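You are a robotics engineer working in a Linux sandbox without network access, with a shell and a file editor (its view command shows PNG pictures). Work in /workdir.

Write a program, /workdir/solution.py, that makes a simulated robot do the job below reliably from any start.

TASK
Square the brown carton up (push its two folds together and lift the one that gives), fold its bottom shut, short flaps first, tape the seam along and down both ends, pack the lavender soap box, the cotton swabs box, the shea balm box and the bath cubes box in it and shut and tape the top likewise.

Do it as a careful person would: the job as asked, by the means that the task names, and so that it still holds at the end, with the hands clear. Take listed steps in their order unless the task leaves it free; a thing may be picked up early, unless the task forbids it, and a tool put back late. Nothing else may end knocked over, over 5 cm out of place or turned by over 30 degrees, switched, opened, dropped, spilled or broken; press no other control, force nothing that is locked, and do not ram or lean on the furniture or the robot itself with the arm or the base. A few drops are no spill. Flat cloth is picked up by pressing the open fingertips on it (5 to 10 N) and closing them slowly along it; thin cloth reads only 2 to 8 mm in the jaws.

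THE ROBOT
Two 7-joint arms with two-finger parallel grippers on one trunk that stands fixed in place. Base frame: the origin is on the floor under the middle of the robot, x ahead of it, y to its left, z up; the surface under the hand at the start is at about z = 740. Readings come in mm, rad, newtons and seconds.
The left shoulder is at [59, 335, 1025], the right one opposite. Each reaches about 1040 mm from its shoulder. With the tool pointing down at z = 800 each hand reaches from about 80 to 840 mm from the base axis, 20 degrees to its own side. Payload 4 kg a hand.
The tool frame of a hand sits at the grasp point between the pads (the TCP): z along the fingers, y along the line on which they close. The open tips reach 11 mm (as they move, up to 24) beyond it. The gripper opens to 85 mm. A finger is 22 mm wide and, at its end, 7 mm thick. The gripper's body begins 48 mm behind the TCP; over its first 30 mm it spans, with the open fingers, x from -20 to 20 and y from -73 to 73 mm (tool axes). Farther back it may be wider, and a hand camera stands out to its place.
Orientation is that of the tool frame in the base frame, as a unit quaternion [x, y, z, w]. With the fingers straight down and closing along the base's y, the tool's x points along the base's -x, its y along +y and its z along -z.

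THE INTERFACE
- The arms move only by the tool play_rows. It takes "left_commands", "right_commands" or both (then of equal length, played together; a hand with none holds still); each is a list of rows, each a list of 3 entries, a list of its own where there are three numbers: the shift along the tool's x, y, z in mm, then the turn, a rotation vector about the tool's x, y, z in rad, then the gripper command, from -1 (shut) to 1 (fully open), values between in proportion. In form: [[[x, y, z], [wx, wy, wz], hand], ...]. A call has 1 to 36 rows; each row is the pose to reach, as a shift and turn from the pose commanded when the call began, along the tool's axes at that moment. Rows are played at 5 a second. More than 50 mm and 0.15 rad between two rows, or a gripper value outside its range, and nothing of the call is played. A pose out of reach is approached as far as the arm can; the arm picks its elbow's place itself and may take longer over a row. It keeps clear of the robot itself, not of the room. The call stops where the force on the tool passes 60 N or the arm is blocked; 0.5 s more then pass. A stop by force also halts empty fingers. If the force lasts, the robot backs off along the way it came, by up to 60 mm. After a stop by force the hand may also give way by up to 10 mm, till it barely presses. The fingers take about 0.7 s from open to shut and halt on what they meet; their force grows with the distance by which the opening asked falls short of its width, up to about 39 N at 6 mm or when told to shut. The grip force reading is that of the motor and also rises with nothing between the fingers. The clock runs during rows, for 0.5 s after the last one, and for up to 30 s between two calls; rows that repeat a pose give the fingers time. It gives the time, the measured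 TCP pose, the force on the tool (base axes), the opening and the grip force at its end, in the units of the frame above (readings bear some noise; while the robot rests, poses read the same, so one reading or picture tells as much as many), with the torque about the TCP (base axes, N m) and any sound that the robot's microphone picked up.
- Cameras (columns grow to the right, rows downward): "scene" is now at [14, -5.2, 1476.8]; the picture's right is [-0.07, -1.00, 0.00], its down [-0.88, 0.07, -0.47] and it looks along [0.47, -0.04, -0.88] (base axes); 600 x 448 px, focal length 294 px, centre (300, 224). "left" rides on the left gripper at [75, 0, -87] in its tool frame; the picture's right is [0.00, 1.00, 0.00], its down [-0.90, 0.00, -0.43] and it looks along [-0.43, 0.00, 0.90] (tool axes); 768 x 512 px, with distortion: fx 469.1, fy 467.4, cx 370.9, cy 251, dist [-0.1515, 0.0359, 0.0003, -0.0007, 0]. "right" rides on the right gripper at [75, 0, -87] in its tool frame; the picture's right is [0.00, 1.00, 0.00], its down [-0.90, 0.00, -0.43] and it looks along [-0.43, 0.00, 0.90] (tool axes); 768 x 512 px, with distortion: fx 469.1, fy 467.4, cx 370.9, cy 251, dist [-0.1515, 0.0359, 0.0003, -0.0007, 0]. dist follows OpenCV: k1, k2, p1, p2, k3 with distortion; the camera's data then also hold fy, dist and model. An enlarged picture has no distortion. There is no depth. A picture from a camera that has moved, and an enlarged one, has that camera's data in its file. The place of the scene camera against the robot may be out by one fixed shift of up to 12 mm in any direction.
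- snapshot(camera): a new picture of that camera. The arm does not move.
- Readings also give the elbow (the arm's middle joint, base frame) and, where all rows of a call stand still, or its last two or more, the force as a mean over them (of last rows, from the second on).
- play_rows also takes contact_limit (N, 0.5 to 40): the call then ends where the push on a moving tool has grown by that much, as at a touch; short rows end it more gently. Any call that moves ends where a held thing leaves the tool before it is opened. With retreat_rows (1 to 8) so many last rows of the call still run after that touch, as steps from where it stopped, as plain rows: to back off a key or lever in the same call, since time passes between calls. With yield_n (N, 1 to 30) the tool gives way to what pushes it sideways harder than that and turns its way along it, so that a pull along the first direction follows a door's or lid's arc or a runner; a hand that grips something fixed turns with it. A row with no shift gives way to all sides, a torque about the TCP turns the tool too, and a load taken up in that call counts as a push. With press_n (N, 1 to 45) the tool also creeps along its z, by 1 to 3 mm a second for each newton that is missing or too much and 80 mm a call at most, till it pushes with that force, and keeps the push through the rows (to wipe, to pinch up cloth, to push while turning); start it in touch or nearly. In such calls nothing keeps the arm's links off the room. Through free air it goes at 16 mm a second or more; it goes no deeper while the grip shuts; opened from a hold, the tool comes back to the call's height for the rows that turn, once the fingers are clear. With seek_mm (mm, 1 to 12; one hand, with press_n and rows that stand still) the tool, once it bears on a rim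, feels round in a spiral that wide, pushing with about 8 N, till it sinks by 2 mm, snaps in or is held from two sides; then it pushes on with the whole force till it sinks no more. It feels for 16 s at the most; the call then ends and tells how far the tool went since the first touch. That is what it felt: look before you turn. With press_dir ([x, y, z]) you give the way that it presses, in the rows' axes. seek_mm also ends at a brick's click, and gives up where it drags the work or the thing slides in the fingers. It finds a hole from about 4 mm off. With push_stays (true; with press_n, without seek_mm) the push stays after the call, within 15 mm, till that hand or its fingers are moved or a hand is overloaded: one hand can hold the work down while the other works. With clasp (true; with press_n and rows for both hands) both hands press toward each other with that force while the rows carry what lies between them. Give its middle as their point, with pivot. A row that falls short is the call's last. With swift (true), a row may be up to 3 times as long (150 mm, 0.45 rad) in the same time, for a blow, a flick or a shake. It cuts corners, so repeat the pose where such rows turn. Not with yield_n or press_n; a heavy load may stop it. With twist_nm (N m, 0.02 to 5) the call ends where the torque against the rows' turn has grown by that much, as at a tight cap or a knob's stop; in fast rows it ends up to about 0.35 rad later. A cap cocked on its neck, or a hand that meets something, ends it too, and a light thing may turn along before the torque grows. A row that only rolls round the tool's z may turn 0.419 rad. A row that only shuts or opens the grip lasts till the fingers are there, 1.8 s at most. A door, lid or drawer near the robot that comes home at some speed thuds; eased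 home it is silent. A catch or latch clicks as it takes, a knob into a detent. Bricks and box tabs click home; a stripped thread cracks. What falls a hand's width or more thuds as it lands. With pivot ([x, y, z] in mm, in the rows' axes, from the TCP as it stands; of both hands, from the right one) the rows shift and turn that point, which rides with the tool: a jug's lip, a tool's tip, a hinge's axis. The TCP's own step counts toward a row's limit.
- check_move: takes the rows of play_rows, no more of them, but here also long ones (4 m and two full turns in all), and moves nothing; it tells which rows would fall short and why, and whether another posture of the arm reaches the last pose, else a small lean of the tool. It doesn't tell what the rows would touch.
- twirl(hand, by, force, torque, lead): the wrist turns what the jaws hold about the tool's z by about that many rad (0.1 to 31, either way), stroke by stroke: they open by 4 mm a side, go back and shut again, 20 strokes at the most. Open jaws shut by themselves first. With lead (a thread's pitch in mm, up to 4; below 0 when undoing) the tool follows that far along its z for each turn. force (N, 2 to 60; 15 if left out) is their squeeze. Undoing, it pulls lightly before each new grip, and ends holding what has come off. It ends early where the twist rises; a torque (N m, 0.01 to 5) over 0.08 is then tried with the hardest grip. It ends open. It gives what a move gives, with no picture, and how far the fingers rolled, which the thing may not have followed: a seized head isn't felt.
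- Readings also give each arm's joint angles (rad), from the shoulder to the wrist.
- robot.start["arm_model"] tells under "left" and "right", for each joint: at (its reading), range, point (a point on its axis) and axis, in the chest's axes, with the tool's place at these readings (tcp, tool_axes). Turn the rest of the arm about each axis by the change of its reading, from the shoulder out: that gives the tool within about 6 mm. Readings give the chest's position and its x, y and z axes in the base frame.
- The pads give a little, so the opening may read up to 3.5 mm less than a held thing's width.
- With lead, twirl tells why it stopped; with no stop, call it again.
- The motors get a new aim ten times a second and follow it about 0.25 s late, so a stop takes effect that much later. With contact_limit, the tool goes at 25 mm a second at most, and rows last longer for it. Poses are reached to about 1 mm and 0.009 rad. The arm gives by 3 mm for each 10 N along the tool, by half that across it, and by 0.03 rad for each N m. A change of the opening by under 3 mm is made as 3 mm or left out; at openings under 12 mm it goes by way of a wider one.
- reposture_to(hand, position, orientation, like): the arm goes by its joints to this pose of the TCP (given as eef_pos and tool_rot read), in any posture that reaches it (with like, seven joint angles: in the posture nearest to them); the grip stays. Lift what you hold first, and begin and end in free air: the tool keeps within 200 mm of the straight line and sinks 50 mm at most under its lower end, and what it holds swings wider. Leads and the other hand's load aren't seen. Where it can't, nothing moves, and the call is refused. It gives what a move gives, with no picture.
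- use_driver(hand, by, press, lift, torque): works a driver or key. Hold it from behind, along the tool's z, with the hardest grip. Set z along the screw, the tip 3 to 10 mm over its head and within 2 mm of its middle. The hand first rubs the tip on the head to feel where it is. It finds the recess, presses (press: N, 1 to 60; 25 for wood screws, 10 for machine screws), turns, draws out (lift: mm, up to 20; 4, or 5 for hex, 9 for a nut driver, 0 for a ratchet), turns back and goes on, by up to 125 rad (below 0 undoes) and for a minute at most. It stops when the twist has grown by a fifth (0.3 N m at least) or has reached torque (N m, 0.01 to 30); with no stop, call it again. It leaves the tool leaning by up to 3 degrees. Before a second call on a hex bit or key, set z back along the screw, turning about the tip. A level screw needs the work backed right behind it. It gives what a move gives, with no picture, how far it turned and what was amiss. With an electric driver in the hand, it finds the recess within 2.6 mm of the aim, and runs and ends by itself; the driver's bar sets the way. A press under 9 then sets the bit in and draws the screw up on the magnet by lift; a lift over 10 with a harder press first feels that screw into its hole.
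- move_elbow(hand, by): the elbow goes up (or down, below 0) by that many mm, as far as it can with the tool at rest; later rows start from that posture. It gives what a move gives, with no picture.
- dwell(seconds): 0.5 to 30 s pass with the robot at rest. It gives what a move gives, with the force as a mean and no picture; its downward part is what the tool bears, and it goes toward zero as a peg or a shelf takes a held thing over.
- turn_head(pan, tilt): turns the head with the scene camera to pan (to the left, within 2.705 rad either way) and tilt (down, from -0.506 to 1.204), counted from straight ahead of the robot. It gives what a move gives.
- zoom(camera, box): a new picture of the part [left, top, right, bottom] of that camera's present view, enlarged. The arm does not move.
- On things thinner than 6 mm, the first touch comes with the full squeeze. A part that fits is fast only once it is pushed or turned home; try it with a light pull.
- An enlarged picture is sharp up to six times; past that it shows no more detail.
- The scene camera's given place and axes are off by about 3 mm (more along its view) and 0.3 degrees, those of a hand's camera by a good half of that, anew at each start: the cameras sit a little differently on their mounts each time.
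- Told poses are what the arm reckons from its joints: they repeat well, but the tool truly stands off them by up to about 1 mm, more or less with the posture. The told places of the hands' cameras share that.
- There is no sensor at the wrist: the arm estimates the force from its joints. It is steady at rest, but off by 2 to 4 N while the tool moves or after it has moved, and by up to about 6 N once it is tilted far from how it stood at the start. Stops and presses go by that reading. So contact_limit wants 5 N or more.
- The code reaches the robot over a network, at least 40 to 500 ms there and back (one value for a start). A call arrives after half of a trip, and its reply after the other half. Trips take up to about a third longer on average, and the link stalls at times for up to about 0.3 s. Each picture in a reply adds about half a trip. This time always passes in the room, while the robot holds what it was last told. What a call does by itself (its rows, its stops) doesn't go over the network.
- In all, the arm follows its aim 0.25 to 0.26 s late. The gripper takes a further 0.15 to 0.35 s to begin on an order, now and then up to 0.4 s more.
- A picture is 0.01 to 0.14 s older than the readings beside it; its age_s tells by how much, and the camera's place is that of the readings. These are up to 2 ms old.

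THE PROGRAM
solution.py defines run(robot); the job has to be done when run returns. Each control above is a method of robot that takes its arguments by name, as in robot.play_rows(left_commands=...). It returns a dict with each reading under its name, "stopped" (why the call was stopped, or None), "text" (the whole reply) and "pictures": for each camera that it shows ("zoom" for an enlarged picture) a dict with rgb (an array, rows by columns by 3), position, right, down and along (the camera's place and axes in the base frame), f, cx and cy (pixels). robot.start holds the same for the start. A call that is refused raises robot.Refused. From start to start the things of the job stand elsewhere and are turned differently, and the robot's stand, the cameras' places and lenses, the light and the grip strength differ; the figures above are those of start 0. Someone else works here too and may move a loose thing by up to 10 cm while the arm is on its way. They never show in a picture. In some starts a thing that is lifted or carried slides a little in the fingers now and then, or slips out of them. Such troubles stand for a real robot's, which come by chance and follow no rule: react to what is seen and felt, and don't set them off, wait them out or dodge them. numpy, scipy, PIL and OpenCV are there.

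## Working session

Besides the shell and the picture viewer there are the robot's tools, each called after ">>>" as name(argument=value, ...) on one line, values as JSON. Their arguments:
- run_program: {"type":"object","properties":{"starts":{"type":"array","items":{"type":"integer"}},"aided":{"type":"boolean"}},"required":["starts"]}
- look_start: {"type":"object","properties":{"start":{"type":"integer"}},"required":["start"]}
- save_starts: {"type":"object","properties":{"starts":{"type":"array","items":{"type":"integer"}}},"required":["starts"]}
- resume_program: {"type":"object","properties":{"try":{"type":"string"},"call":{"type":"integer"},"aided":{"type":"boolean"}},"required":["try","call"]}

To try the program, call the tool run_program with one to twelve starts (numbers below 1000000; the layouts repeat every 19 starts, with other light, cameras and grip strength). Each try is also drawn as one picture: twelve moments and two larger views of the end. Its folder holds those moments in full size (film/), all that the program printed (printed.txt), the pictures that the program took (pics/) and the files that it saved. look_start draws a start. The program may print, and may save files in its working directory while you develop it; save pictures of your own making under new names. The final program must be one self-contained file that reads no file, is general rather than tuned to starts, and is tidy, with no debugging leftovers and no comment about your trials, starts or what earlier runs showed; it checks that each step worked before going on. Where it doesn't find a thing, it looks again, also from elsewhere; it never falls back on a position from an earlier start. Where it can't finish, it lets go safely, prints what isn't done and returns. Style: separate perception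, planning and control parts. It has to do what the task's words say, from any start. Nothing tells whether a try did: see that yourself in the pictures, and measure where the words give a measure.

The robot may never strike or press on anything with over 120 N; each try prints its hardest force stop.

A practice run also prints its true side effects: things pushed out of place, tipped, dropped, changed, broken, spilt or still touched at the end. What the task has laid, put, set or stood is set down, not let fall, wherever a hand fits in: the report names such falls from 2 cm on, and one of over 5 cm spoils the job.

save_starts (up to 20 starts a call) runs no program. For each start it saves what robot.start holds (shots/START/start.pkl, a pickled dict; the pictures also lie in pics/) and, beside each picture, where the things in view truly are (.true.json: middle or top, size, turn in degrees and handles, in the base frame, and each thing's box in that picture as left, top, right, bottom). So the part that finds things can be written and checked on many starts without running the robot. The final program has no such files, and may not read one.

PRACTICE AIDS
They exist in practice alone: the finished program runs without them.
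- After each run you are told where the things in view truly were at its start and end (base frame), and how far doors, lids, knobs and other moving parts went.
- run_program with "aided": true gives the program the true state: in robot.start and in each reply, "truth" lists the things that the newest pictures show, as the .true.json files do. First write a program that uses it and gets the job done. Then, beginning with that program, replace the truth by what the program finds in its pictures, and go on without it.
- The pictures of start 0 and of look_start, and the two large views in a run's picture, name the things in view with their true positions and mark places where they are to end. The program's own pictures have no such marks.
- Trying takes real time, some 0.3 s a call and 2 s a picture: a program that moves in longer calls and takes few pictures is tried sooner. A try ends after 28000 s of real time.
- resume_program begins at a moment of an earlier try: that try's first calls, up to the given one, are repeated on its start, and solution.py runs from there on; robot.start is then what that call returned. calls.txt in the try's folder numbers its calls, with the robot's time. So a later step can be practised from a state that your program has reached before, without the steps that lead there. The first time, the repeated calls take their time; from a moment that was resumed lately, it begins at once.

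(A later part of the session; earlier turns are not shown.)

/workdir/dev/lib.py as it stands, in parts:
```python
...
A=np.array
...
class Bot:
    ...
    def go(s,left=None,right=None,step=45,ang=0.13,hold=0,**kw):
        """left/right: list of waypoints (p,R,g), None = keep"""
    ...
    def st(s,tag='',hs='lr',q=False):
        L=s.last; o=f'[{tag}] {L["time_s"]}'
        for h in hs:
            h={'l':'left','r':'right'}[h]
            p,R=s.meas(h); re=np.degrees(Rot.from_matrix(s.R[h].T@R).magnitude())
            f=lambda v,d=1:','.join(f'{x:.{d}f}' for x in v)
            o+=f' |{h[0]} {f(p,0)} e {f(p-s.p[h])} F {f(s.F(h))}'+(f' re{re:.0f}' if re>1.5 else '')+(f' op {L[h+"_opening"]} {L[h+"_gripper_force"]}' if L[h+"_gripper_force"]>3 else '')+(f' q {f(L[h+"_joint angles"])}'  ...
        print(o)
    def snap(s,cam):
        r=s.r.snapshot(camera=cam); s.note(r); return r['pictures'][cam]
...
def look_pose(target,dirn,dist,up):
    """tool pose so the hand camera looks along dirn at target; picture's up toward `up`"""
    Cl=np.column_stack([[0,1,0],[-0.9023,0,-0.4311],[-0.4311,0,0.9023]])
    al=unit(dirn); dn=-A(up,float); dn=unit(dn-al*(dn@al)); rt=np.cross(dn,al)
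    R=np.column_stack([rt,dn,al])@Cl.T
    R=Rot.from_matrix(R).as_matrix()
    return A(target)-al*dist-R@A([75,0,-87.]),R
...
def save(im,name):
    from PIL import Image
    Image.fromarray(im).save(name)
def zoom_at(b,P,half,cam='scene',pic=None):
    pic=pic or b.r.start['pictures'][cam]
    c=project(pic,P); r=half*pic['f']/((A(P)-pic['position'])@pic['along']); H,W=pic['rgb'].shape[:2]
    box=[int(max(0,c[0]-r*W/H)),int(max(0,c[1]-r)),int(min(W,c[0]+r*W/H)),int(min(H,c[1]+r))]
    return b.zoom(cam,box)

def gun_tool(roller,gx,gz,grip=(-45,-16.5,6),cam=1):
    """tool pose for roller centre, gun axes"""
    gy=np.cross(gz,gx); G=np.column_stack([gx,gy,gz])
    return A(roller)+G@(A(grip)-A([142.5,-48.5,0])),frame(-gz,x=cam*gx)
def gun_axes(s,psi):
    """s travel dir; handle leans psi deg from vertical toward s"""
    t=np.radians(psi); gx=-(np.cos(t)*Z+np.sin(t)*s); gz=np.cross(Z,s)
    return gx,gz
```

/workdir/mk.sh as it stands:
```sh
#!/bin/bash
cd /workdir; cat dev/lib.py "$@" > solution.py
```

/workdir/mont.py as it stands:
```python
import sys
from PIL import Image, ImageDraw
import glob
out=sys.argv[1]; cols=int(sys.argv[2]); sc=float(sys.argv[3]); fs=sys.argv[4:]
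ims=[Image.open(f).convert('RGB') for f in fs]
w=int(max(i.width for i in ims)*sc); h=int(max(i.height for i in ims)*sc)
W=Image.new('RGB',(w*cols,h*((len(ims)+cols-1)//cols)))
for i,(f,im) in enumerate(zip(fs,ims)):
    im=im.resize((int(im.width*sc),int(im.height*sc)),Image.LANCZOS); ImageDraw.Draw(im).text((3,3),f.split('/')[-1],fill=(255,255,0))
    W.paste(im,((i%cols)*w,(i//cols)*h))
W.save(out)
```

View /workdir/v/a.png

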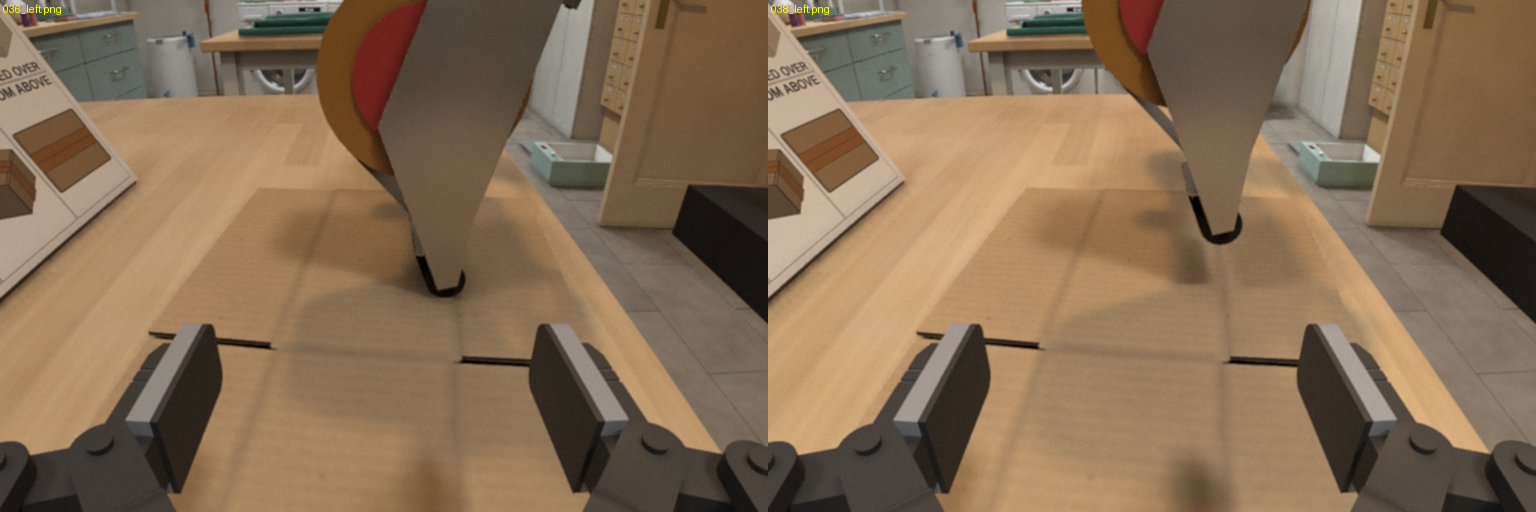

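```bash
cd /workdir && ls runs/00[2-5]*/pics runs/012*/pics runs/013*/pics v; cat dev/e1.py dev/e2.py
```

```text
runs/002_start0/pics:
000_left.json
000_left.png
000_right.json
000_right.png
000_scene.json
000_scene.png
002_zoom.json
002_zoom.png
003_zoom.json
003_zoom.png
004_zoom.json
004_zoom.png
005_zoom.json
005_zoom.png
006_zoom.json
006_zoom.png
007_zoom.json
007_zoom.png
008_right.json
008_right.png

runs/003_start0/pics:
000_left.json
000_left.png
000_right.json
000_right.png
000_scene.json
000_scene.png
002_right.json
002_right.png
004_right.json
004_right.png
006_right.json
006_right.png
009_right.json
009_right.png
011_right.json
011_right.png
013_right.json
013_right.png
015_right.json
015_right.png
017_right.json
017_right.png

runs/004_start0/pics:
000_left.json
000_left.png
000_right.json
000_right.png
000_scene.json
000_scene.png
004_right.json
004_right.png
006_right.json
006_right.png
009_right.json
009_right.png
011_right.json
011_right.png
014_right.json
014_right.png
016_right.json
016_right.png
019_right.json
019_right.png
021_right.json
021_right.png

runs/005_start0/pics:
000_left.json
000_left.png
000_right.json
000_right.png
000_scene.json
000_scene.png
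015_scene.json
015_scene.png
017_scene.json
017_scene.png
019_scene.json
019_scene.png
021_scene.json
021_scene.png
023_scene.json
023_scene.png
025_scene.json
025_scene.png

runs/012_start0/pics:
000_left.json
000_left.png
000_right.json
000_right.png
000_scene.json
000_scene.png
012_right.json
012_right.png
014_right.json
014_right.png

runs/013_start0/pics:
017_right.json
017_right.png
022_scene.json
022_scene.png
023_zoom.json
023_zoom.png
030_zoom.json
030_zoom.png

v:
a.png
all.png
b.png
def run(robot):
    b=Bot(robot)
    g=A([545,-559,769.])
    nose=g+A([125,-35,0])
    b.go(right=[(A([480,-350,1050.]),frame(-Z,x=Y)),(A([480,-450,1050.]),frame(-Z,x=X))]); b.st(); print(b.last['text'])
    for tgt,d,dist,up in [(g,[0,0,-1],330,X),(nose,[0,0,-1],190,X),(nose,[0.6,0.,-1],220,X),(nose,[0,-1,-0.9],220,X),(nose,[0,1,-0.9],220,X),(g,[0,1,-0.8],300,X),(g,[0,-1,-0.8],300,X),(nose,[-.5,0,-1],220,X)]:
        p,R=look_pose(tgt,d,dist,up)
        b.go(right=[(b.p['right']+Z*40,),(p+Z*60,R),(p,R)]); b.st()
        b.snap('right')
def run(robot):
    b=Bot(robot); T=truth(robot.start)
    c=A(T['brown carton']['centre']); a=np.radians(T['brown carton']['yaw'])
    u=A([np.cos(a),np.sin(a),0]); w=np.cross(Z,u)
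    o=c-110*u; o[2]=740
    RL=frame(-Z,x=-u); RR=frame(-Z,x=u)
    g=0.5
    transit(b,'left',[(o-25*u+Z*220,RL),(o-25*u+Z*20,RL)],g)
    transit(b,'right',[(o+395*u+Z*220,RR),(o+395*u+Z*20,RR),(o+200*u+Z*170,RR)],g); b.st()
    b.go(left=(o-25*u+Z*40,),right=(o+395*u+Z*40,))
    b.go(left=(o-25*u+Z*5,),contact_limit=6); b.st('touch L'); print(b.last['text'])
    zl=b.p['left'][2]
    b.go(left=(b.p['left']+Z*2,))
    b.go(right=(o+395*u+Z*5,),contact_limit=6); b.st('touch R')
    b.go(right=(b.p['right']+Z*2,)); b.st()
    zl=b.p['left'][2]-740; zr=b.p['right'][2]-740
    b.go(left=(o-11*u+Z*zl,),step=5,hold=2); b.st()
    for d in (386,383,381,379,377):
        b.go(right=(o+d*u+Z*zr,),step=3,hold=2); b.st(d)
    angles(b)
    for th in (5,10,20,30,45):
        t=np.radians(th)
        b.go(right=(o+(227+150*np.cos(t))*u+Z*(zr+150*np.sin(t)-8),),step=5,hold=2); b.st(th); angles(b)
```

```bash
cd /workdir && python3 mont.py v/a.png 2 1.0 runs/004_start0/pics/004_right.png runs/003_start0/pics/004_right.png runs/003_start0/pics/009_right.png runs/003_start0/pics/011_right.png runs/003_start0/pics/006_right.png runs/003_start0/pics/017_right.png; python3 mont.py v/b.png 3 1.0 runs/002_start0/pics/00[2-7]_zoom.png
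```

```text
(no output)
```

View /workdir/v/a.png

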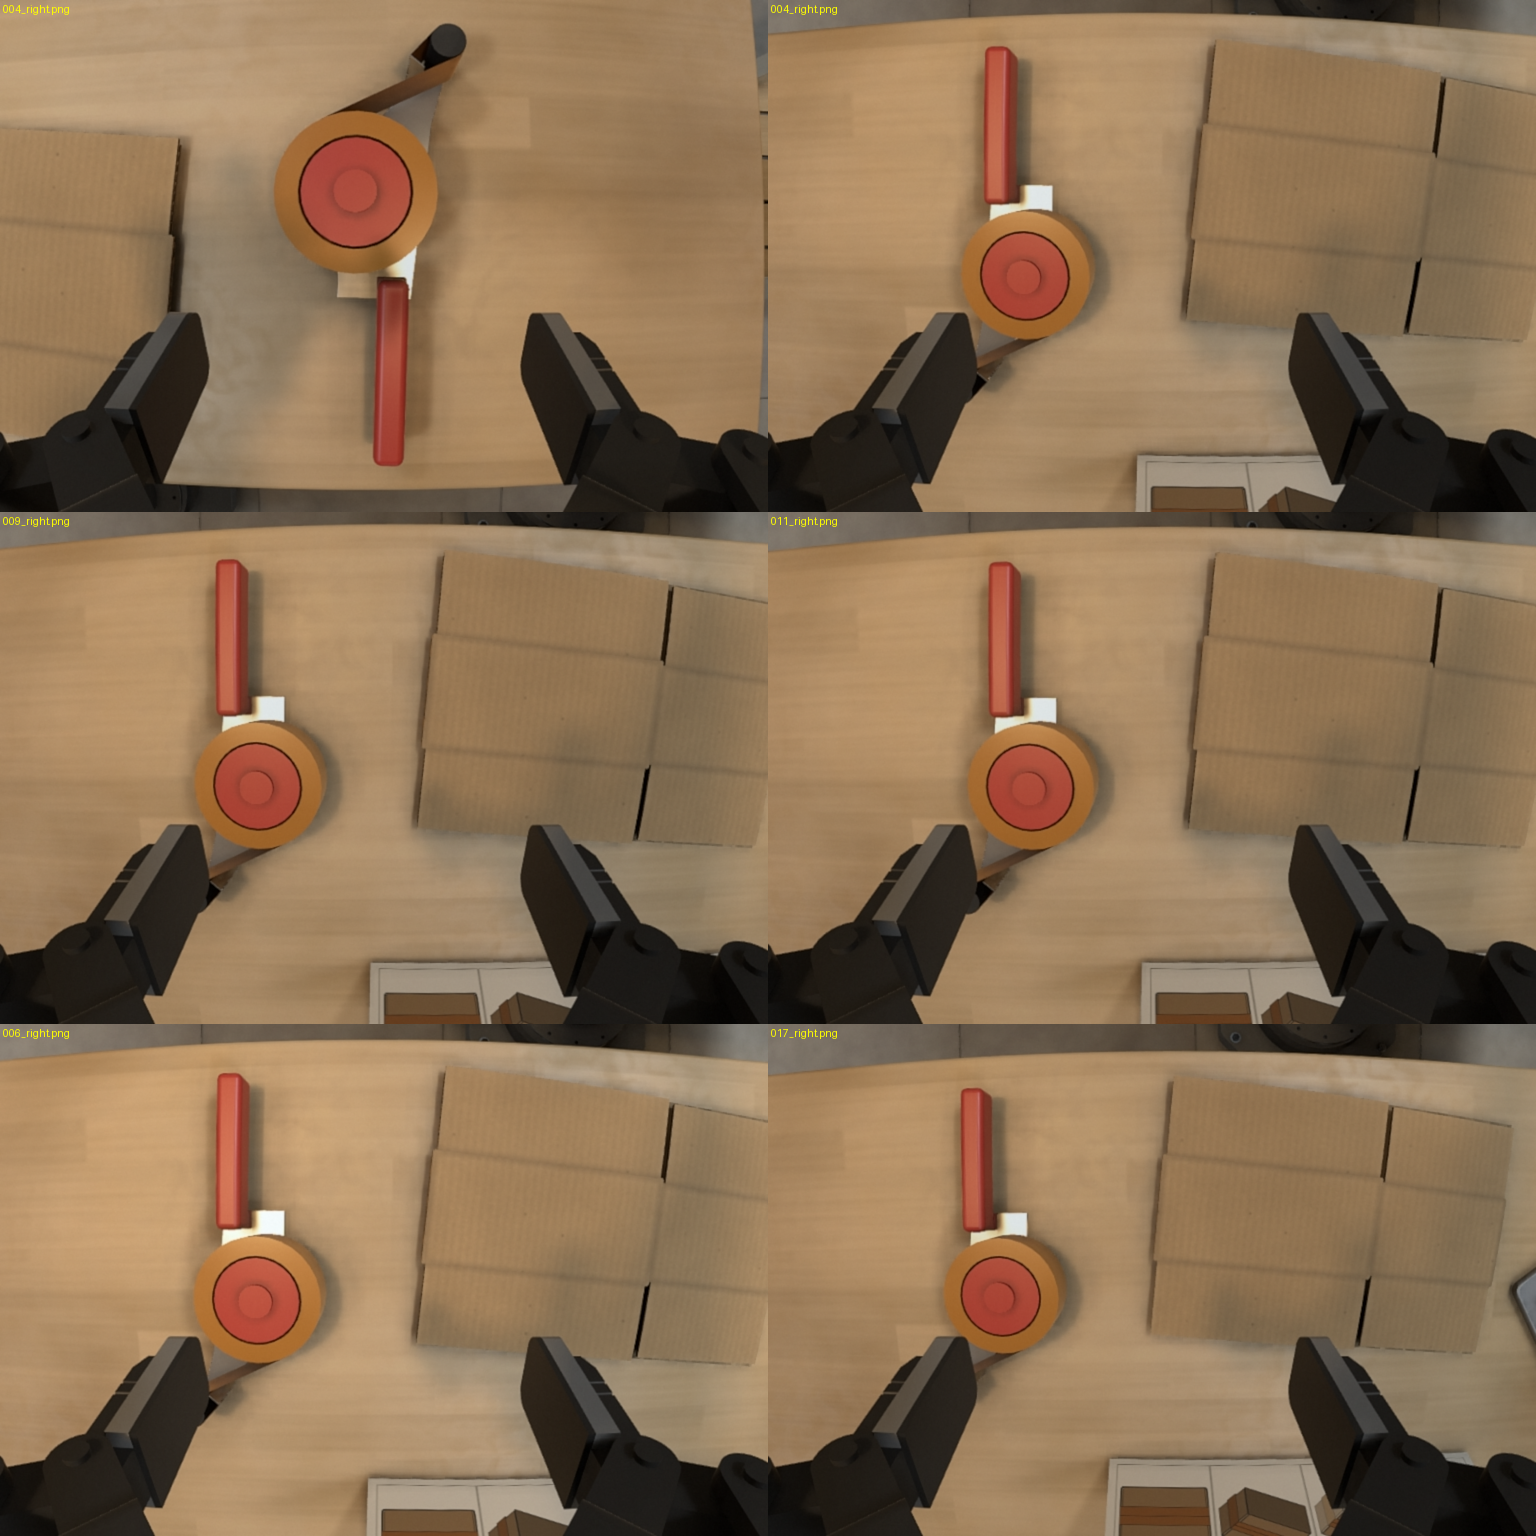

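View /workdir/v/b.png

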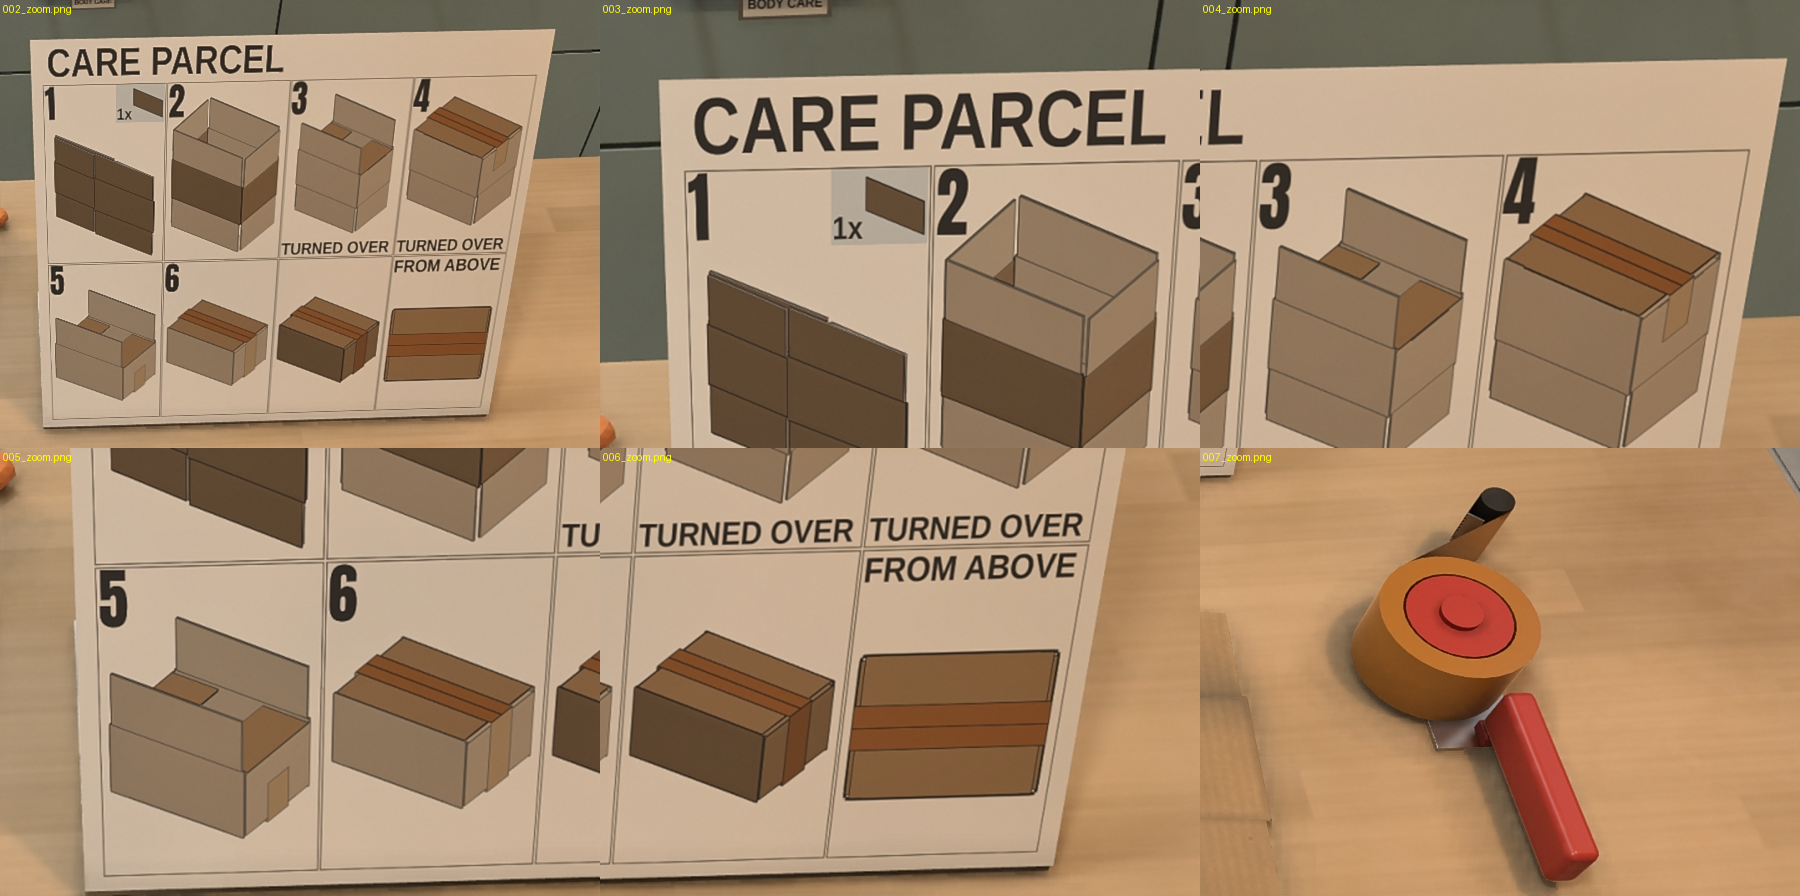

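```bash
cd /workdir && python3 - <<'E'
from PIL import Image
import glob
fs=sorted(glob.glob('runs/004_start0/pics/0*_right.png'))[2:]
print(fs)
W=Image.new('RGB',(768*3,512*3))
for i,f in enumerate(fs):
    W.paste(Image.open(f),((i%3)*768,(i//3)*512))
W.resize((1920,1280)).save('v/a.png')
E
```

```text
['runs/004_start0/pics/006_right.png', 'runs/004_start0/pics/009_right.png', 'runs/004_start0/pics/011_right.png', 'runs/004_start0/pics/014_right.png', 'runs/004_start0/pics/016_right.png', 'runs/004_start0/pics/019_right.png', 'runs/004_start0/pics/021_right.png']
```

View /workdir/v/a.png

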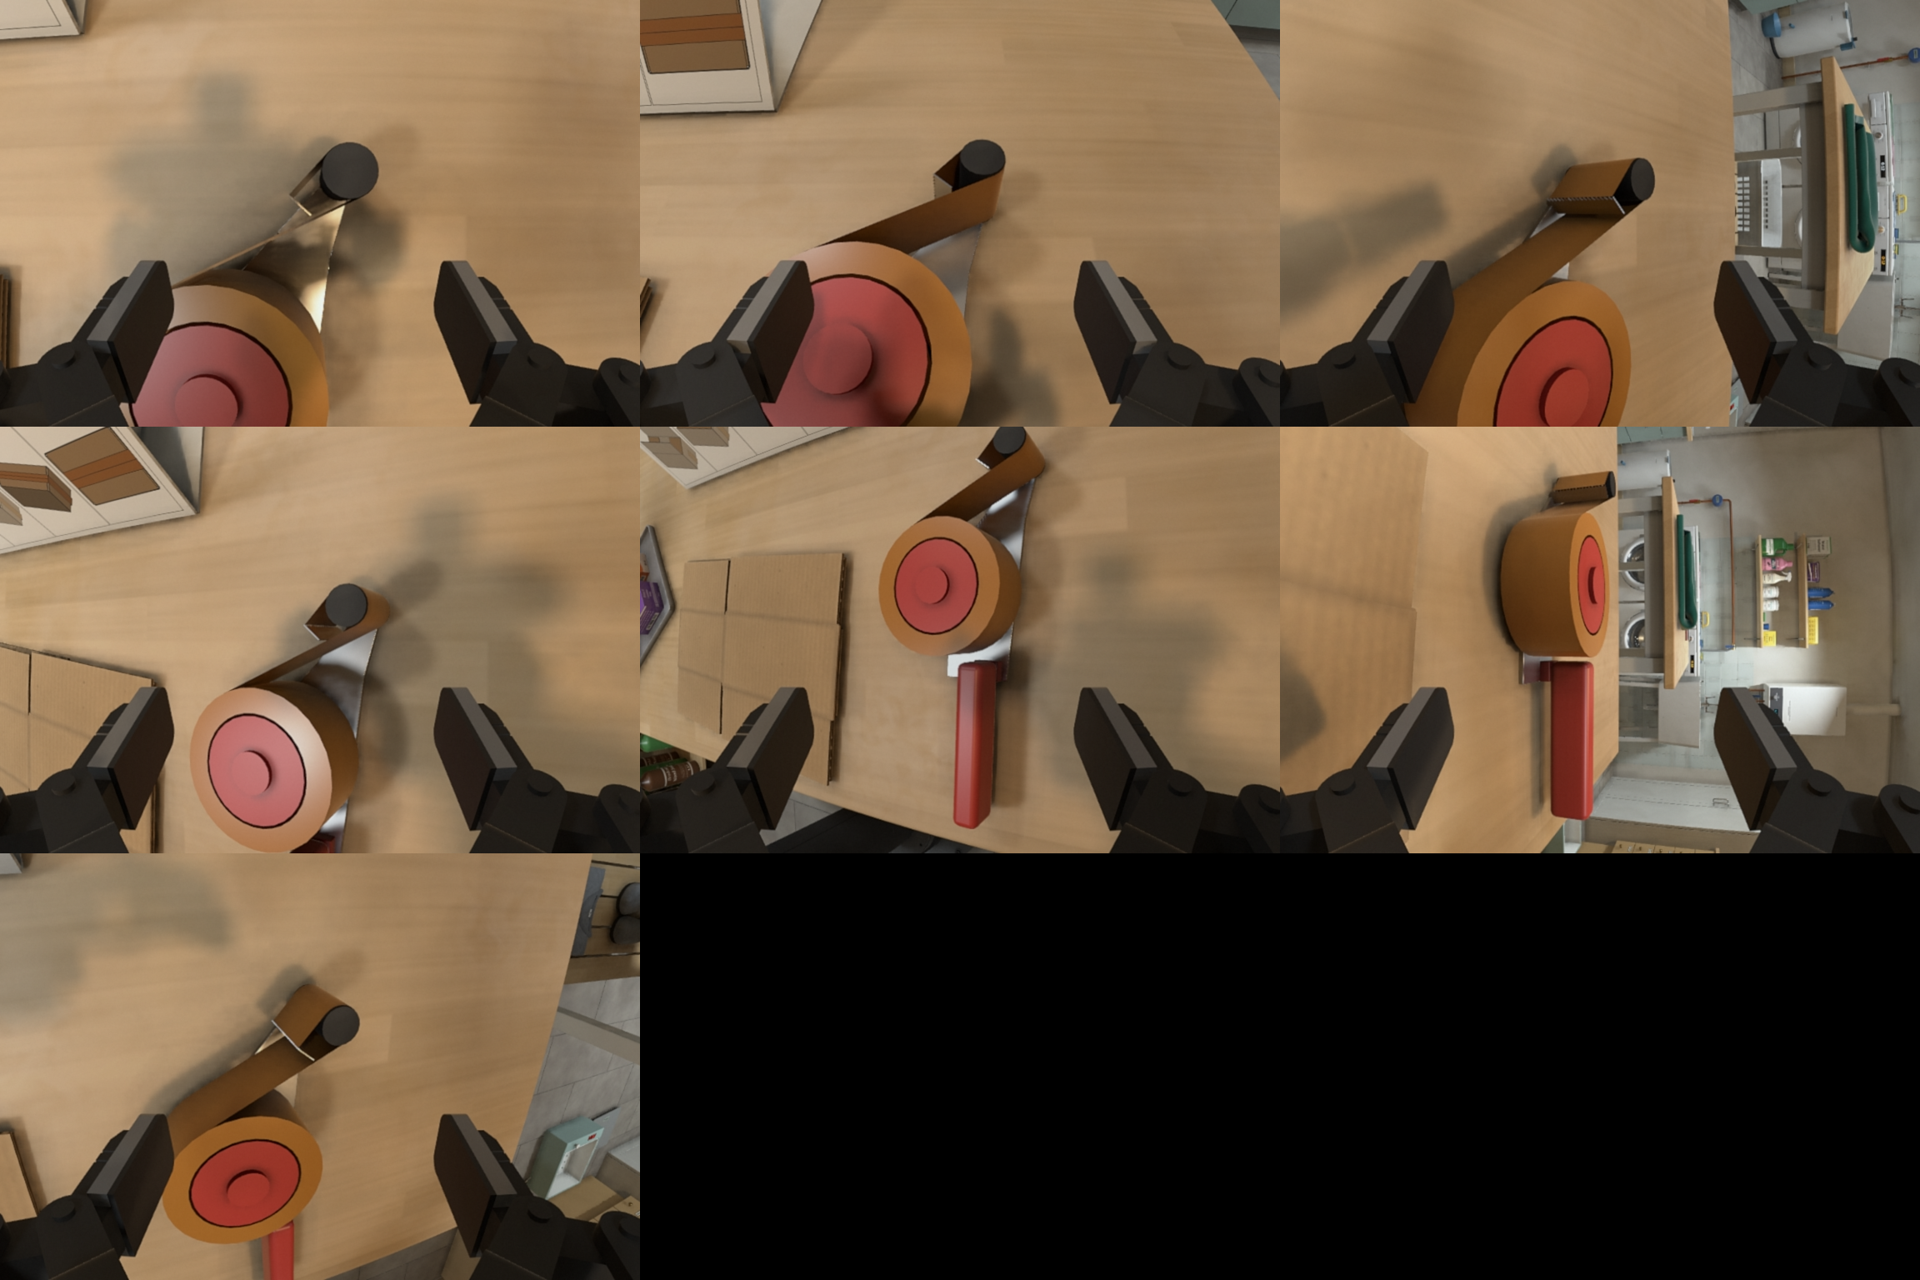

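```bash
cd /workdir && cat > dev/e6.py <<'E'
def run(robot):
    b=Bot(robot)
    s=-X
    tgt=A([560,-260,770.])
    p,R=look_pose(tgt,[-0.35,-0.75,-0.55],300,Z)
    b.go(left=(p,R)); b.st('look',q=True)
    cam=b.snap('left')
    for psi,dz in ((20,7),(50,6),(-15,6)):
        r0=A([590,-260,0.])
        b.go(right=[(b.p['right']+Z*10,),gun_tool(r0+Z*800,*gun_axes(s,psi))],step=15,ang=0.06,hold=2)
        b.go(right=gun_tool(r0+Z*772,*gun_axes(s,psi)),hold=3); b.st('near')
        b.go(right=gun_tool(r0+Z*750,*gun_axes(s,psi)),contact_limit=8,step=5); b.st('touch')
        b.go(right=(b.p['right']-Z*dz,),hold=8); b.st('press')
        zoom_at(b,[570,-260,775],50,'left',pic=cam)
        b.go(right=(b.p['right']+s*60,),step=4,hold=2); b.st('moved')
        zoom_at(b,[550,-260,775],60,'left',pic=cam)
        b.go(right=(b.p['right']+Z*20,),step=5,hold=2); b.st('lift')
        zoom_at(b,[550,-260,775],60,'left',pic=cam)
E
./mk.sh dev/e6.py
```

```text
(no output)
```

>>> resume_program(try="runs/015_start0", call=26, aided=true)

```text
start 0: the program ran to its end; ended at 121 s after 29 calls; force stops 0; side effects: wp gun is still touched; picture: runs/016_start0/film.png
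truly, at the start (base frame, mm): brown carton middle [529.0, -145.0, 742.0], turned -95.0 degrees; lavender soap box middle [592.0, 80.0, 761.0], turned 34.0 degrees; brown carton inside top [484.0, -141.0, 818.0], turned -95.0 degrees; cotton swabs box middle [592.0, 238.0, 764.0], turned 34.0 degrees; shea balm box middle [666.0, 131.0, 764.0], turned 34.0 degrees; bath cubes box middle [518.0, 187.0, 762.0], turned 34.0 degrees; grey goods tray middle [592.0, 159.0, 746.0], turned 34.0 degrees; brown carton left wall middle [532.0, -110.0, 748.0], turned to 2.0 degrees (shut 90.0, open 0.0); brown carton back wall middle [515.0, -294.0, 751.0], turned to 178.0 degrees (shut 90.0, open 0.0); brown carton front bottom flap middle [440.0, -136.0, 742.0], turned to 0.0 degrees (shut 90.0, open 0.0); brown carton left bottom flap middle [448.0, -102.0, 748.0], turned to 0.0 degrees (shut 90.0, open 0.0); brown carton back bottom flap middle [426.0, -286.0, 751.0], turned to 0.0 degrees (shut 90.0, open 0.0); brown carton front top flap middle [617.0, -153.0, 742.0], turned to 0.0 degrees (shut 90.0, open 0.0); brown carton left top flap middle [617.0, -118.0, 748.0], turned to 0.0 degrees (shut 90.0, open 0.0); brown carton back top flap middle [603.0, -303.0, 751.0], turned to 0.0 degrees (shut 90.0, open 0.0); carton leaflet middle [877.0, -251.0, 873.0], turned -92.0 degrees
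truly, at the end (base frame, mm): lavender soap box middle [592.0, 80.0, 761.0], turned 34.0 degrees; brown carton inside top [484.0, -141.0, 818.0], turned -96.0 degrees; cotton swabs box middle [592.0, 238.0, 764.0], turned 34.0 degrees; shea balm box middle [666.0, 131.0, 764.0], turned 34.0 degrees; bath cubes box middle [518.0, 187.0, 762.0], turned 34.0 degrees; red tape gun middle [614.0, -261.0, 900.0], turned -179.0 degrees; brown carton left top flap middle [617.0, -118.0, 748.0], turned to 0.0 degrees (shut 90.0, open 0.0); brown carton front top flap middle [617.0, -154.0, 742.0], turned to 0.0 degrees (shut 90.0, open 0.0); brown carton left wall middle [532.0, -110.0, 748.0], turned to 2.0 degrees (shut 90.0, open 0.0); brown carton back top flap middle [603.0, -303.0, 751.0], turned to 0.5 degrees (shut 90.0, open 0.0); brown carton left bottom flap middle [448.0, -102.0, 748.0], turned to 0.4 degrees (shut 90.0, open 0.0); brown carton back wall middle [514.0, -294.0, 751.0], turned to 178.0 degrees (shut 90.0, open 0.0); brown carton front bottom flap middle [440.0, -137.0, 742.0], turned to -0.0 degrees (shut 90.0, open 0.0); brown carton back bottom flap middle [426.0, -286.0, 751.0], turned to 0.0 degrees (shut 90.0, open 0.0); carton leaflet middle [877.0, -251.0, 873.0], turned -92.0 degrees; grey goods tray middle [592.0, 159.0, 746.0], turned 34.0 degrees
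truly, parts that move: brown carton left wall turns from 90 (shut) to 0 (open) degrees: 2 at the start, 2 to 2 on the way, 2 at the end; brown carton back wall turns from 90 (shut) to 0 (open) degrees: 178 at the start, 178 to 178 on the way, 178 at the end; brown carton front bottom flap turns from 90 (shut) to 0 (open) degrees: 0 at the start, 0 to 0 on the way, -0 at the end; brown carton left bottom flap turns from 90 (shut) to 0 (open) degrees: 0 at the start, 0 to 0.4 on the way, 0.4 at the end; brown carton back bottom flap turns from 90 (shut) to 0 (open) degrees: 0 at the start, 0 to 0 on the way, 0 at the end; brown carton front top flap turns from 90 (shut) to 0 (open) degrees: 0 at the start, 0 to 0 on the way, 0 at the end; brown carton left top flap turns from 90 (shut) to 0 (open) degrees: 0 at the start, 0 to 0 on the way, 0 at the end; brown carton back top flap turns from 90 (shut) to 0 (open) degrees: 0 at the start, 0 to 0.5 on the way, 0.5 at the end
state restored 71.4_519.7_-266.0.pkl [  71.4  519.9 -266. ]
[look] 74.0 |l 634,-102,851 e -0.1,0.3,1.0 F -0.8,-0.1,0.6 q 0.2,1.7,-0.1,0.2,1.9,-1.7,-1.2 |r 442,-266,990 e 0.7,-0.2,0.2 F 0.4,-1.5,-4.8 op 22.0 39.2 q -0.8,1.0,-0.4,1.8,-0.9,1.5,-0.2
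[near] 78.6 |l 634,-102,850 e -0.2,0.4,0.0 F -0.4,-0.2,-0.3 |r 556,-266,959 e 0.5,-0.5,-0.2 F 0.0,-1.0,-4.1 op 22.0 39.1
STOP stopped in row 4 (right hand): the force on the tool changed by as much as was asked
[touch] 80.1 |l 634,-102,850 e -0.2,0.4,0.0 F -0.5,-0.2,-0.2 |r 557,-266,952 e 0.0,0.0,0.0 F 0.7,-0.6,-3.0 op 22.0 38.9
[press] 82.5 |l 633,-102,850 e -0.4,0.5,0.2 F -0.5,-0.2,-0.2 |r 556,-266,952 e -0.5,0.2,6.7 F -0.9,-1.7,9.5 op 22.0 39.5
[moved] 86.8 |l 633,-102,850 e -0.4,0.5,0.1 F -0.5,-0.2,-0.3 |r 497,-266,951 e 0.4,0.1,6.2 F 2.5,-0.4,8.5 op 22.0 39.1
[lift] 88.8 |l 634,-102,850 e -0.2,0.4,-0.1 F -0.5,-0.3,-0.3 |r 497,-266,965 e 0.1,0.0,0.3 F 0.1,-0.8,-6.3 op 22.0 38.4
[near] 93.6 |l 634,-102,850 e -0.2,0.4,0.0 F -0.2,-0.4,-0.3 |r 466,-266,917 e -0.4,-0.4,0.1 F 0.1,-0.8,-4.3 op 22.0 38.6
STOP stopped in row 5 (right hand): the force on the tool changed by as much as was asked
[touch] 95.2 |l 634,-102,850 e -0.2,0.4,0.1 F -0.1,-0.2,-0.2 |r 466,-266,908 e 0.0,0.0,0.0 F 0.4,-0.5,-2.3 op 22.0 39.2
[press] 97.7 |l 633,-102,850 e -0.4,0.4,0.1 F -0.1,-0.2,-0.2 |r 466,-266,906 e -0.1,0.4,3.5 F -0.2,-1.3,6.1 op 22.0 38.9
[moved] 102.0 |l 633,-102,850 e -0.3,0.4,0.0 F -0.1,-0.2,-0.3 |r 407,-266,906 e 1.0,0.4,3.5 F 1.5,-0.1,3.4 op 22.0 38.6
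[lift] 104.0 |l 634,-102,850 e -0.2,0.4,-0.1 F -0.2,-0.3,-0.3 |r 407,-267,923 e 0.5,-0.2,0.7 F 0.6,-0.8,-4.1 op 22.0 38.9
[near] 110.9 |l 634,-102,850 e -0.2,0.4,0.0 F -0.4,-0.2,-0.2 |r 670,-266,941 e 0.8,0.1,-3.6 F -1.1,-0.6,-5.1 op 22.0 38.8
STOP stopped in row 4 (right hand): the force on the tool changed by as much as was asked
[touch] 112.3 |l 634,-102,850 e -0.2,0.4,0.0 F -0.4,-0.1,-0.3 |r 671,-266,935 e 0.0,0.0,0.0 F -0.2,-0.3,-3.8 op 22.0 38.9
[press] 114.8 |l 633,-102,850 e -0.3,0.4,0.1 F -0.3,-0.2,-0.3 |r 670,-266,934 e -0.4,0.2,4.8 F 1.2,-1.2,4.8 op 22.0 38.7
[moved] 119.0 |l 633,-102,850 e -0.3,0.4,0.0 F -0.4,-0.1,-0.3 |r 610,-266,934 e -0.4,0.2,4.4 F 0.9,0.4,4.5 op 22.0 39.2
[lift] 121.1 |l 634,-102,850 e -0.2,0.4,-0.1 F -0.4,0.0,-0.3 |r 610,-266,949 e -0.9,-0.2,-0.4 F 0.3,-0.5,-5.4 op 22.0 39.1
```

```bash
cd /workdir && R=$(ls -d runs/* | sort | tail -1); python3 mont.py v/a.png 3 0.8 $R/pics/*zoom.png
```

```text
(no output)
```

View /workdir/v/a.png

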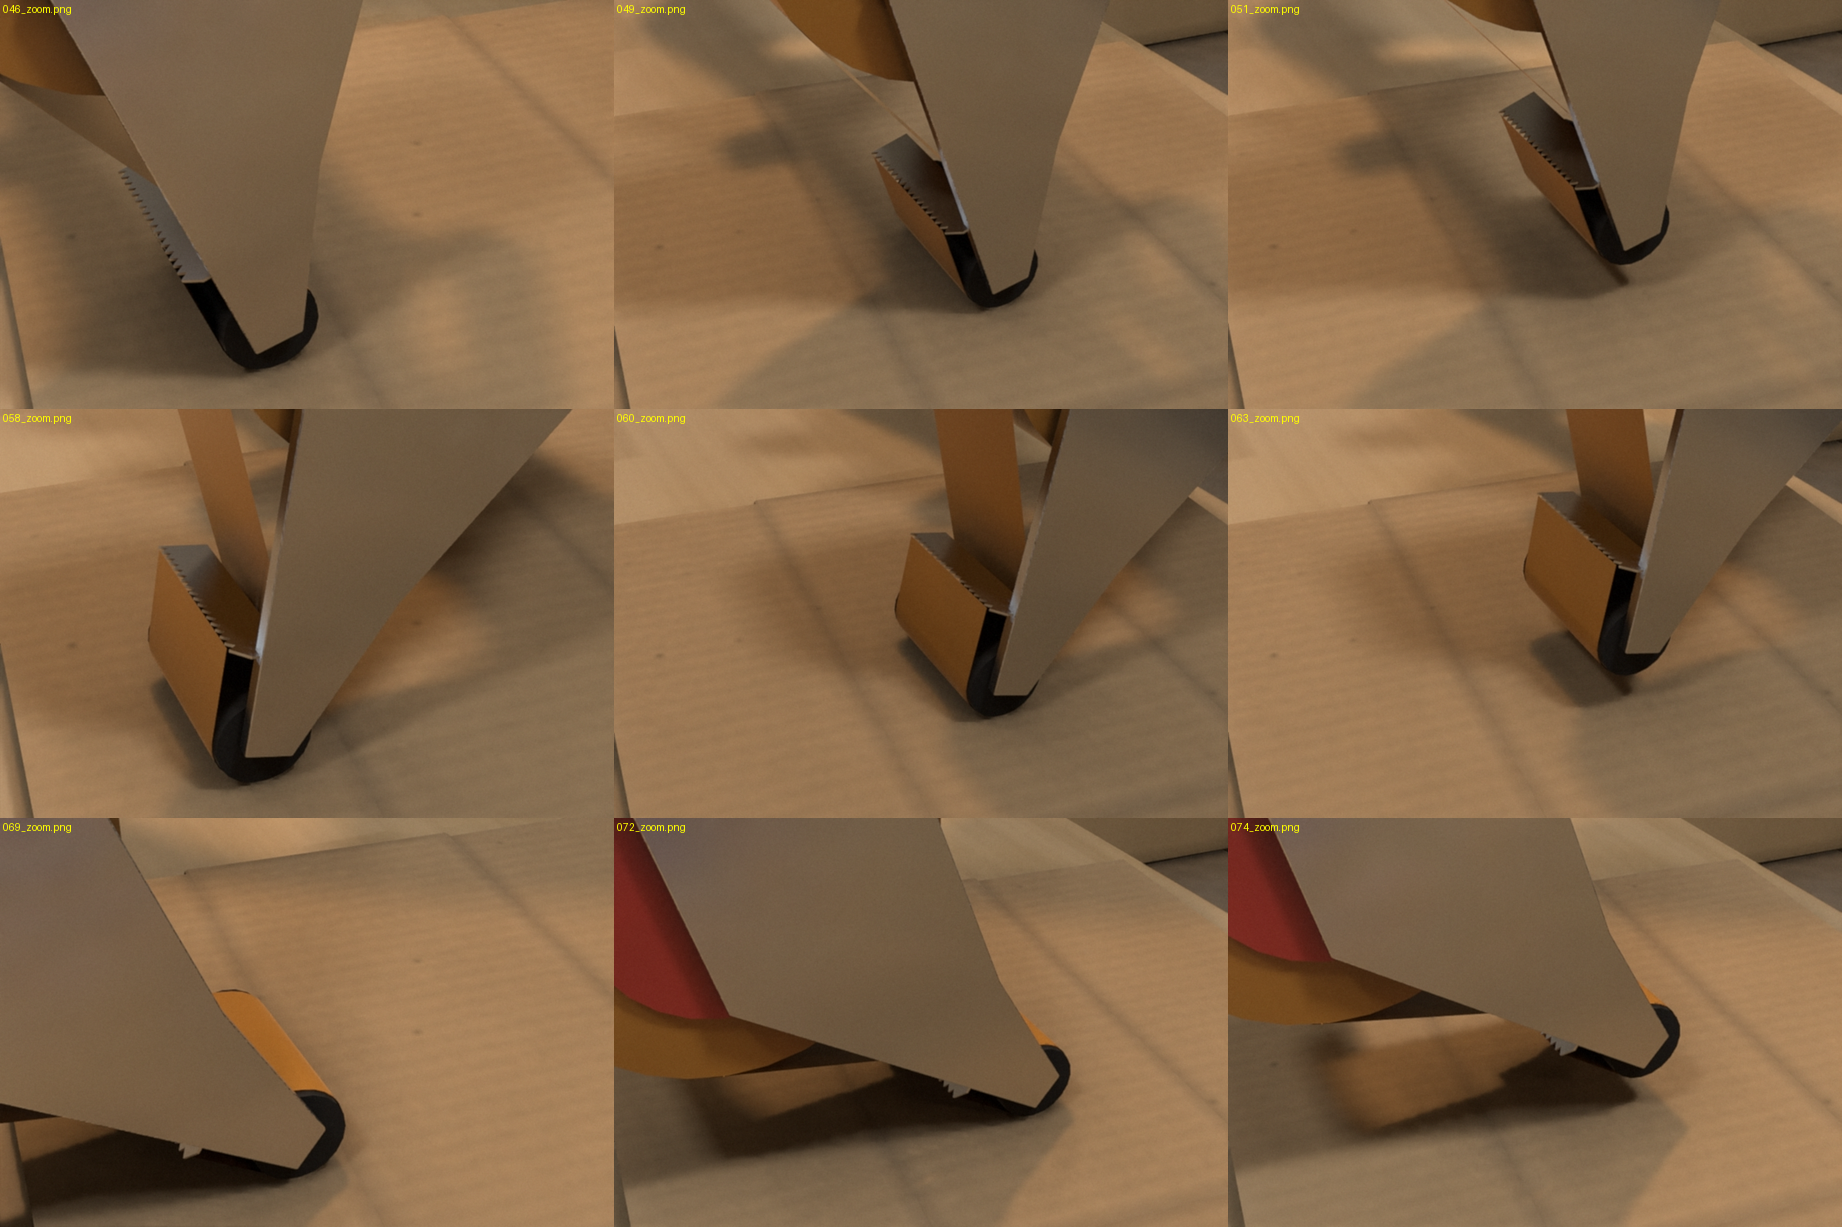

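```bash
cd /workdir && cat > dev/e6.py <<'E'
def run(robot):
    b=Bot(robot)
    tgt=A([530,-110,770.])
    p,R=look_pose(tgt,[-0.3,-0.7,-0.6],330,Z)
    b.go(left=[(b.p['left']+Z*80,),(p,R)]); b.st('look',q=True)
    cam=b.snap('left')
    s=-A([np.cos(np.radians(-5.5)),np.sin(np.radians(-5.5)),0])
    for psi,dz,r0 in ((30,6,A([532,-110,0.])-s*15),):
        b.go(right=[(b.p['right']+Z*30,),gun_tool(r0+Z*810,*gun_axes(s,psi))],step=15,ang=0.06,hold=2)
        b.go(right=gun_tool(r0+Z*775,*gun_axes(s,psi)),hold=3); b.st('near',q=True)
        b.go(right=gun_tool(r0+Z*750,*gun_axes(s,psi)),contact_limit=8,step=5); b.st('touch')
        b.go(right=(b.p['right']-Z*dz,),hold=8); b.st('press')
        zoom_at(b,tgt,70,'left',pic=cam)
        b.go(right=(b.p['right']+s*55,),step=4,hold=2); b.st('moved')
        zoom_at(b,tgt,70,'left',pic=cam)
        b.go(right=(b.p['right']+Z*20,),step=5,hold=2); b.st('lift')
        zoom_at(b,tgt,70,'left',pic=cam)
E
./mk.sh dev/e6.py
```

```text
(no output)
```

>>> resume_program(try="runs/015_start0", call=26, aided=true)

```text
start 0: the program ran to its end; ended at 89 s after 11 calls; force stops 0; side effects: wp gun is still touched; picture: runs/017_start0/film.png
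truly, at the start (base frame, mm): brown carton middle [529.0, -145.0, 742.0], turned -95.0 degrees; lavender soap box middle [592.0, 80.0, 761.0], turned 34.0 degrees; brown carton inside top [484.0, -141.0, 818.0], turned -95.0 degrees; cotton swabs box middle [592.0, 238.0, 764.0], turned 34.0 degrees; shea balm box middle [666.0, 131.0, 764.0], turned 34.0 degrees; bath cubes box middle [518.0, 187.0, 762.0], turned 34.0 degrees; grey goods tray middle [592.0, 159.0, 746.0], turned 34.0 degrees; brown carton left wall middle [532.0, -110.0, 748.0], turned to 2.0 degrees (shut 90.0, open 0.0); brown carton back wall middle [515.0, -294.0, 751.0], turned to 178.0 degrees (shut 90.0, open 0.0); brown carton front bottom flap middle [440.0, -136.0, 742.0], turned to 0.0 degrees (shut 90.0, open 0.0); brown carton left bottom flap middle [448.0, -102.0, 748.0], turned to 0.0 degrees (shut 90.0, open 0.0); brown carton back bottom flap middle [426.0, -286.0, 751.0], turned to 0.0 degrees (shut 90.0, open 0.0); brown carton front top flap middle [617.0, -153.0, 742.0], turned to 0.0 degrees (shut 90.0, open 0.0); brown carton left top flap middle [617.0, -118.0, 748.0], turned to 0.0 degrees (shut 90.0, open 0.0); brown carton back top flap middle [603.0, -303.0, 751.0], turned to 0.0 degrees (shut 90.0, open 0.0); carton leaflet middle [877.0, -251.0, 873.0], turned -92.0 degrees
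truly, at the end (base frame, mm): brown carton middle [529.0, -145.0, 742.0], turned -96.0 degrees; lavender soap box middle [592.0, 80.0, 761.0], turned 34.0 degrees; brown carton inside top [485.0, -141.0, 818.0], turned -96.0 degrees; cotton swabs box middle [592.0, 238.0, 764.0], turned 34.0 degrees; shea balm box middle [666.0, 131.0, 764.0], turned 34.0 degrees; bath cubes box middle [518.0, 187.0, 762.0], turned 34.0 degrees; red tape gun middle [465.0, -104.0, 924.0], turned -6.0 degrees; grey goods tray middle [592.0, 159.0, 746.0], turned 34.0 degrees; brown carton left bottom flap middle [448.0, -102.0, 748.0], turned to 0.3 degrees (shut 90.0, open 0.0); brown carton front bottom flap middle [441.0, -137.0, 742.0], turned to 0.0 degrees (shut 90.0, open 0.0); brown carton left top flap middle [617.0, -118.0, 748.0], turned to 0.0 degrees (shut 90.0, open 0.0); brown carton left wall middle [532.0, -110.0, 748.0], turned to 2.0 degrees (shut 90.0, open 0.0); brown carton front top flap middle [617.0, -154.0, 742.0], turned to 0.0 degrees (shut 90.0, open 0.0); brown carton back bottom flap middle [426.0, -286.0, 751.0], turned to 0.0 degrees (shut 90.0, open 0.0); brown carton back wall middle [514.0, -294.0, 751.0], turned to 178.0 degrees (shut 90.0, open 0.0); brown carton back top flap middle [603.0, -303.0, 751.0], turned to 0.5 degrees (shut 90.0, open 0.0)
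truly, parts that move: brown carton left wall turns from 90 (shut) to 0 (open) degrees: 2 at the start, 2 to 2 on the way, 2 at the end; brown carton back wall turns from 90 (shut) to 0 (open) degrees: 178 at the start, 178 to 178 on the way, 178 at the end; brown carton front bottom flap turns from 90 (shut) to 0 (open) degrees: 0 at the start, 0 to 0 on the way, 0 at the end; brown carton left bottom flap turns from 90 (shut) to 0 (open) degrees: 0 at the start, 0 to 0.4 on the way, 0.3 at the end; brown carton back bottom flap turns from 90 (shut) to 0 (open) degrees: 0 at the start, 0 to 0 on the way, 0 at the end; brown carton front top flap turns from 90 (shut) to 0 (open) degrees: 0 at the start, 0 to 0 on the way, 0 at the end; brown carton left top flap turns from 90 (shut) to 0 (open) degrees: 0 at the start, 0 to 0 on the way, 0 at the end; brown carton back top flap turns from 90 (shut) to 0 (open) degrees: 0 at the start, 0 to 0.5 on the way, 0.5 at the end
state restored 71.4_519.7_-266.0.pkl [  71.4  519.9 -266. ]
[look] 73.4 |l 605,66,882 e -0.5,0.8,0.2 F -0.7,-1.4,0.2 q -0.1,1.3,-0.1,0.9,2.1,-1.7,-0.9 |r 442,-266,990 e 0.7,-0.2,0.3 F 0.4,-1.3,-4.5 op 22.0 39.2 q -0.8,1.0,-0.4,1.8,-0.9,1.5,-0.2
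[near] 78.7 |l 605,66,882 e -0.2,0.1,-0.0 F -0.7,-0.7,0.0 q -0.1,1.3,-0.1,0.9,2.1,-1.7,-0.9 |r 481,-111,953 e 0.2,-0.3,-0.7 F 0.2,-1.0,-4.7 op 22.0 39.1 q -0.6,1.1,-0.6,2.0,-1.2,1.1,0.2
STOP stopped in row 5 (right hand): the force on the tool changed by as much as was asked
[touch] 80.3 |l 605,66,882 e -0.2,0.1,-0.0 F -1.1,-0.6,0.1 |r 480,-111,941 e 0.0,0.0,0.0 F 0.2,-0.5,-1.1 op 22.0 38.6
[press] 82.7 |l 605,66,882 e -0.4,0.1,0.1 F -1.2,-0.7,0.1 |r 480,-110,940 e -0.3,0.9,5.0 F -0.3,-0.9,7.0 op 22.0 39.0
[moved] 86.8 |l 605,66,882 e -0.3,0.1,-0.0 F -1.1,-0.7,0.0 |r 426,-106,939 e 0.7,0.1,4.5 F 1.8,-0.4,4.2 op 22.0 38.5
[lift] 88.8 |l 605,66,882 e -0.2,0.1,-0.1 F -1.1,-0.8,0.0 |r 426,-106,955 e 0.7,-0.3,0.1 F 0.0,-0.8,-6.0 op 22.0 38.8
```

```bash
cd /workdir && R=$(ls -d runs/* | sort | tail -1); python3 mont.py v/a.png 3 0.8 $R/pics/*zoom.png
```

```text
(no output)
```

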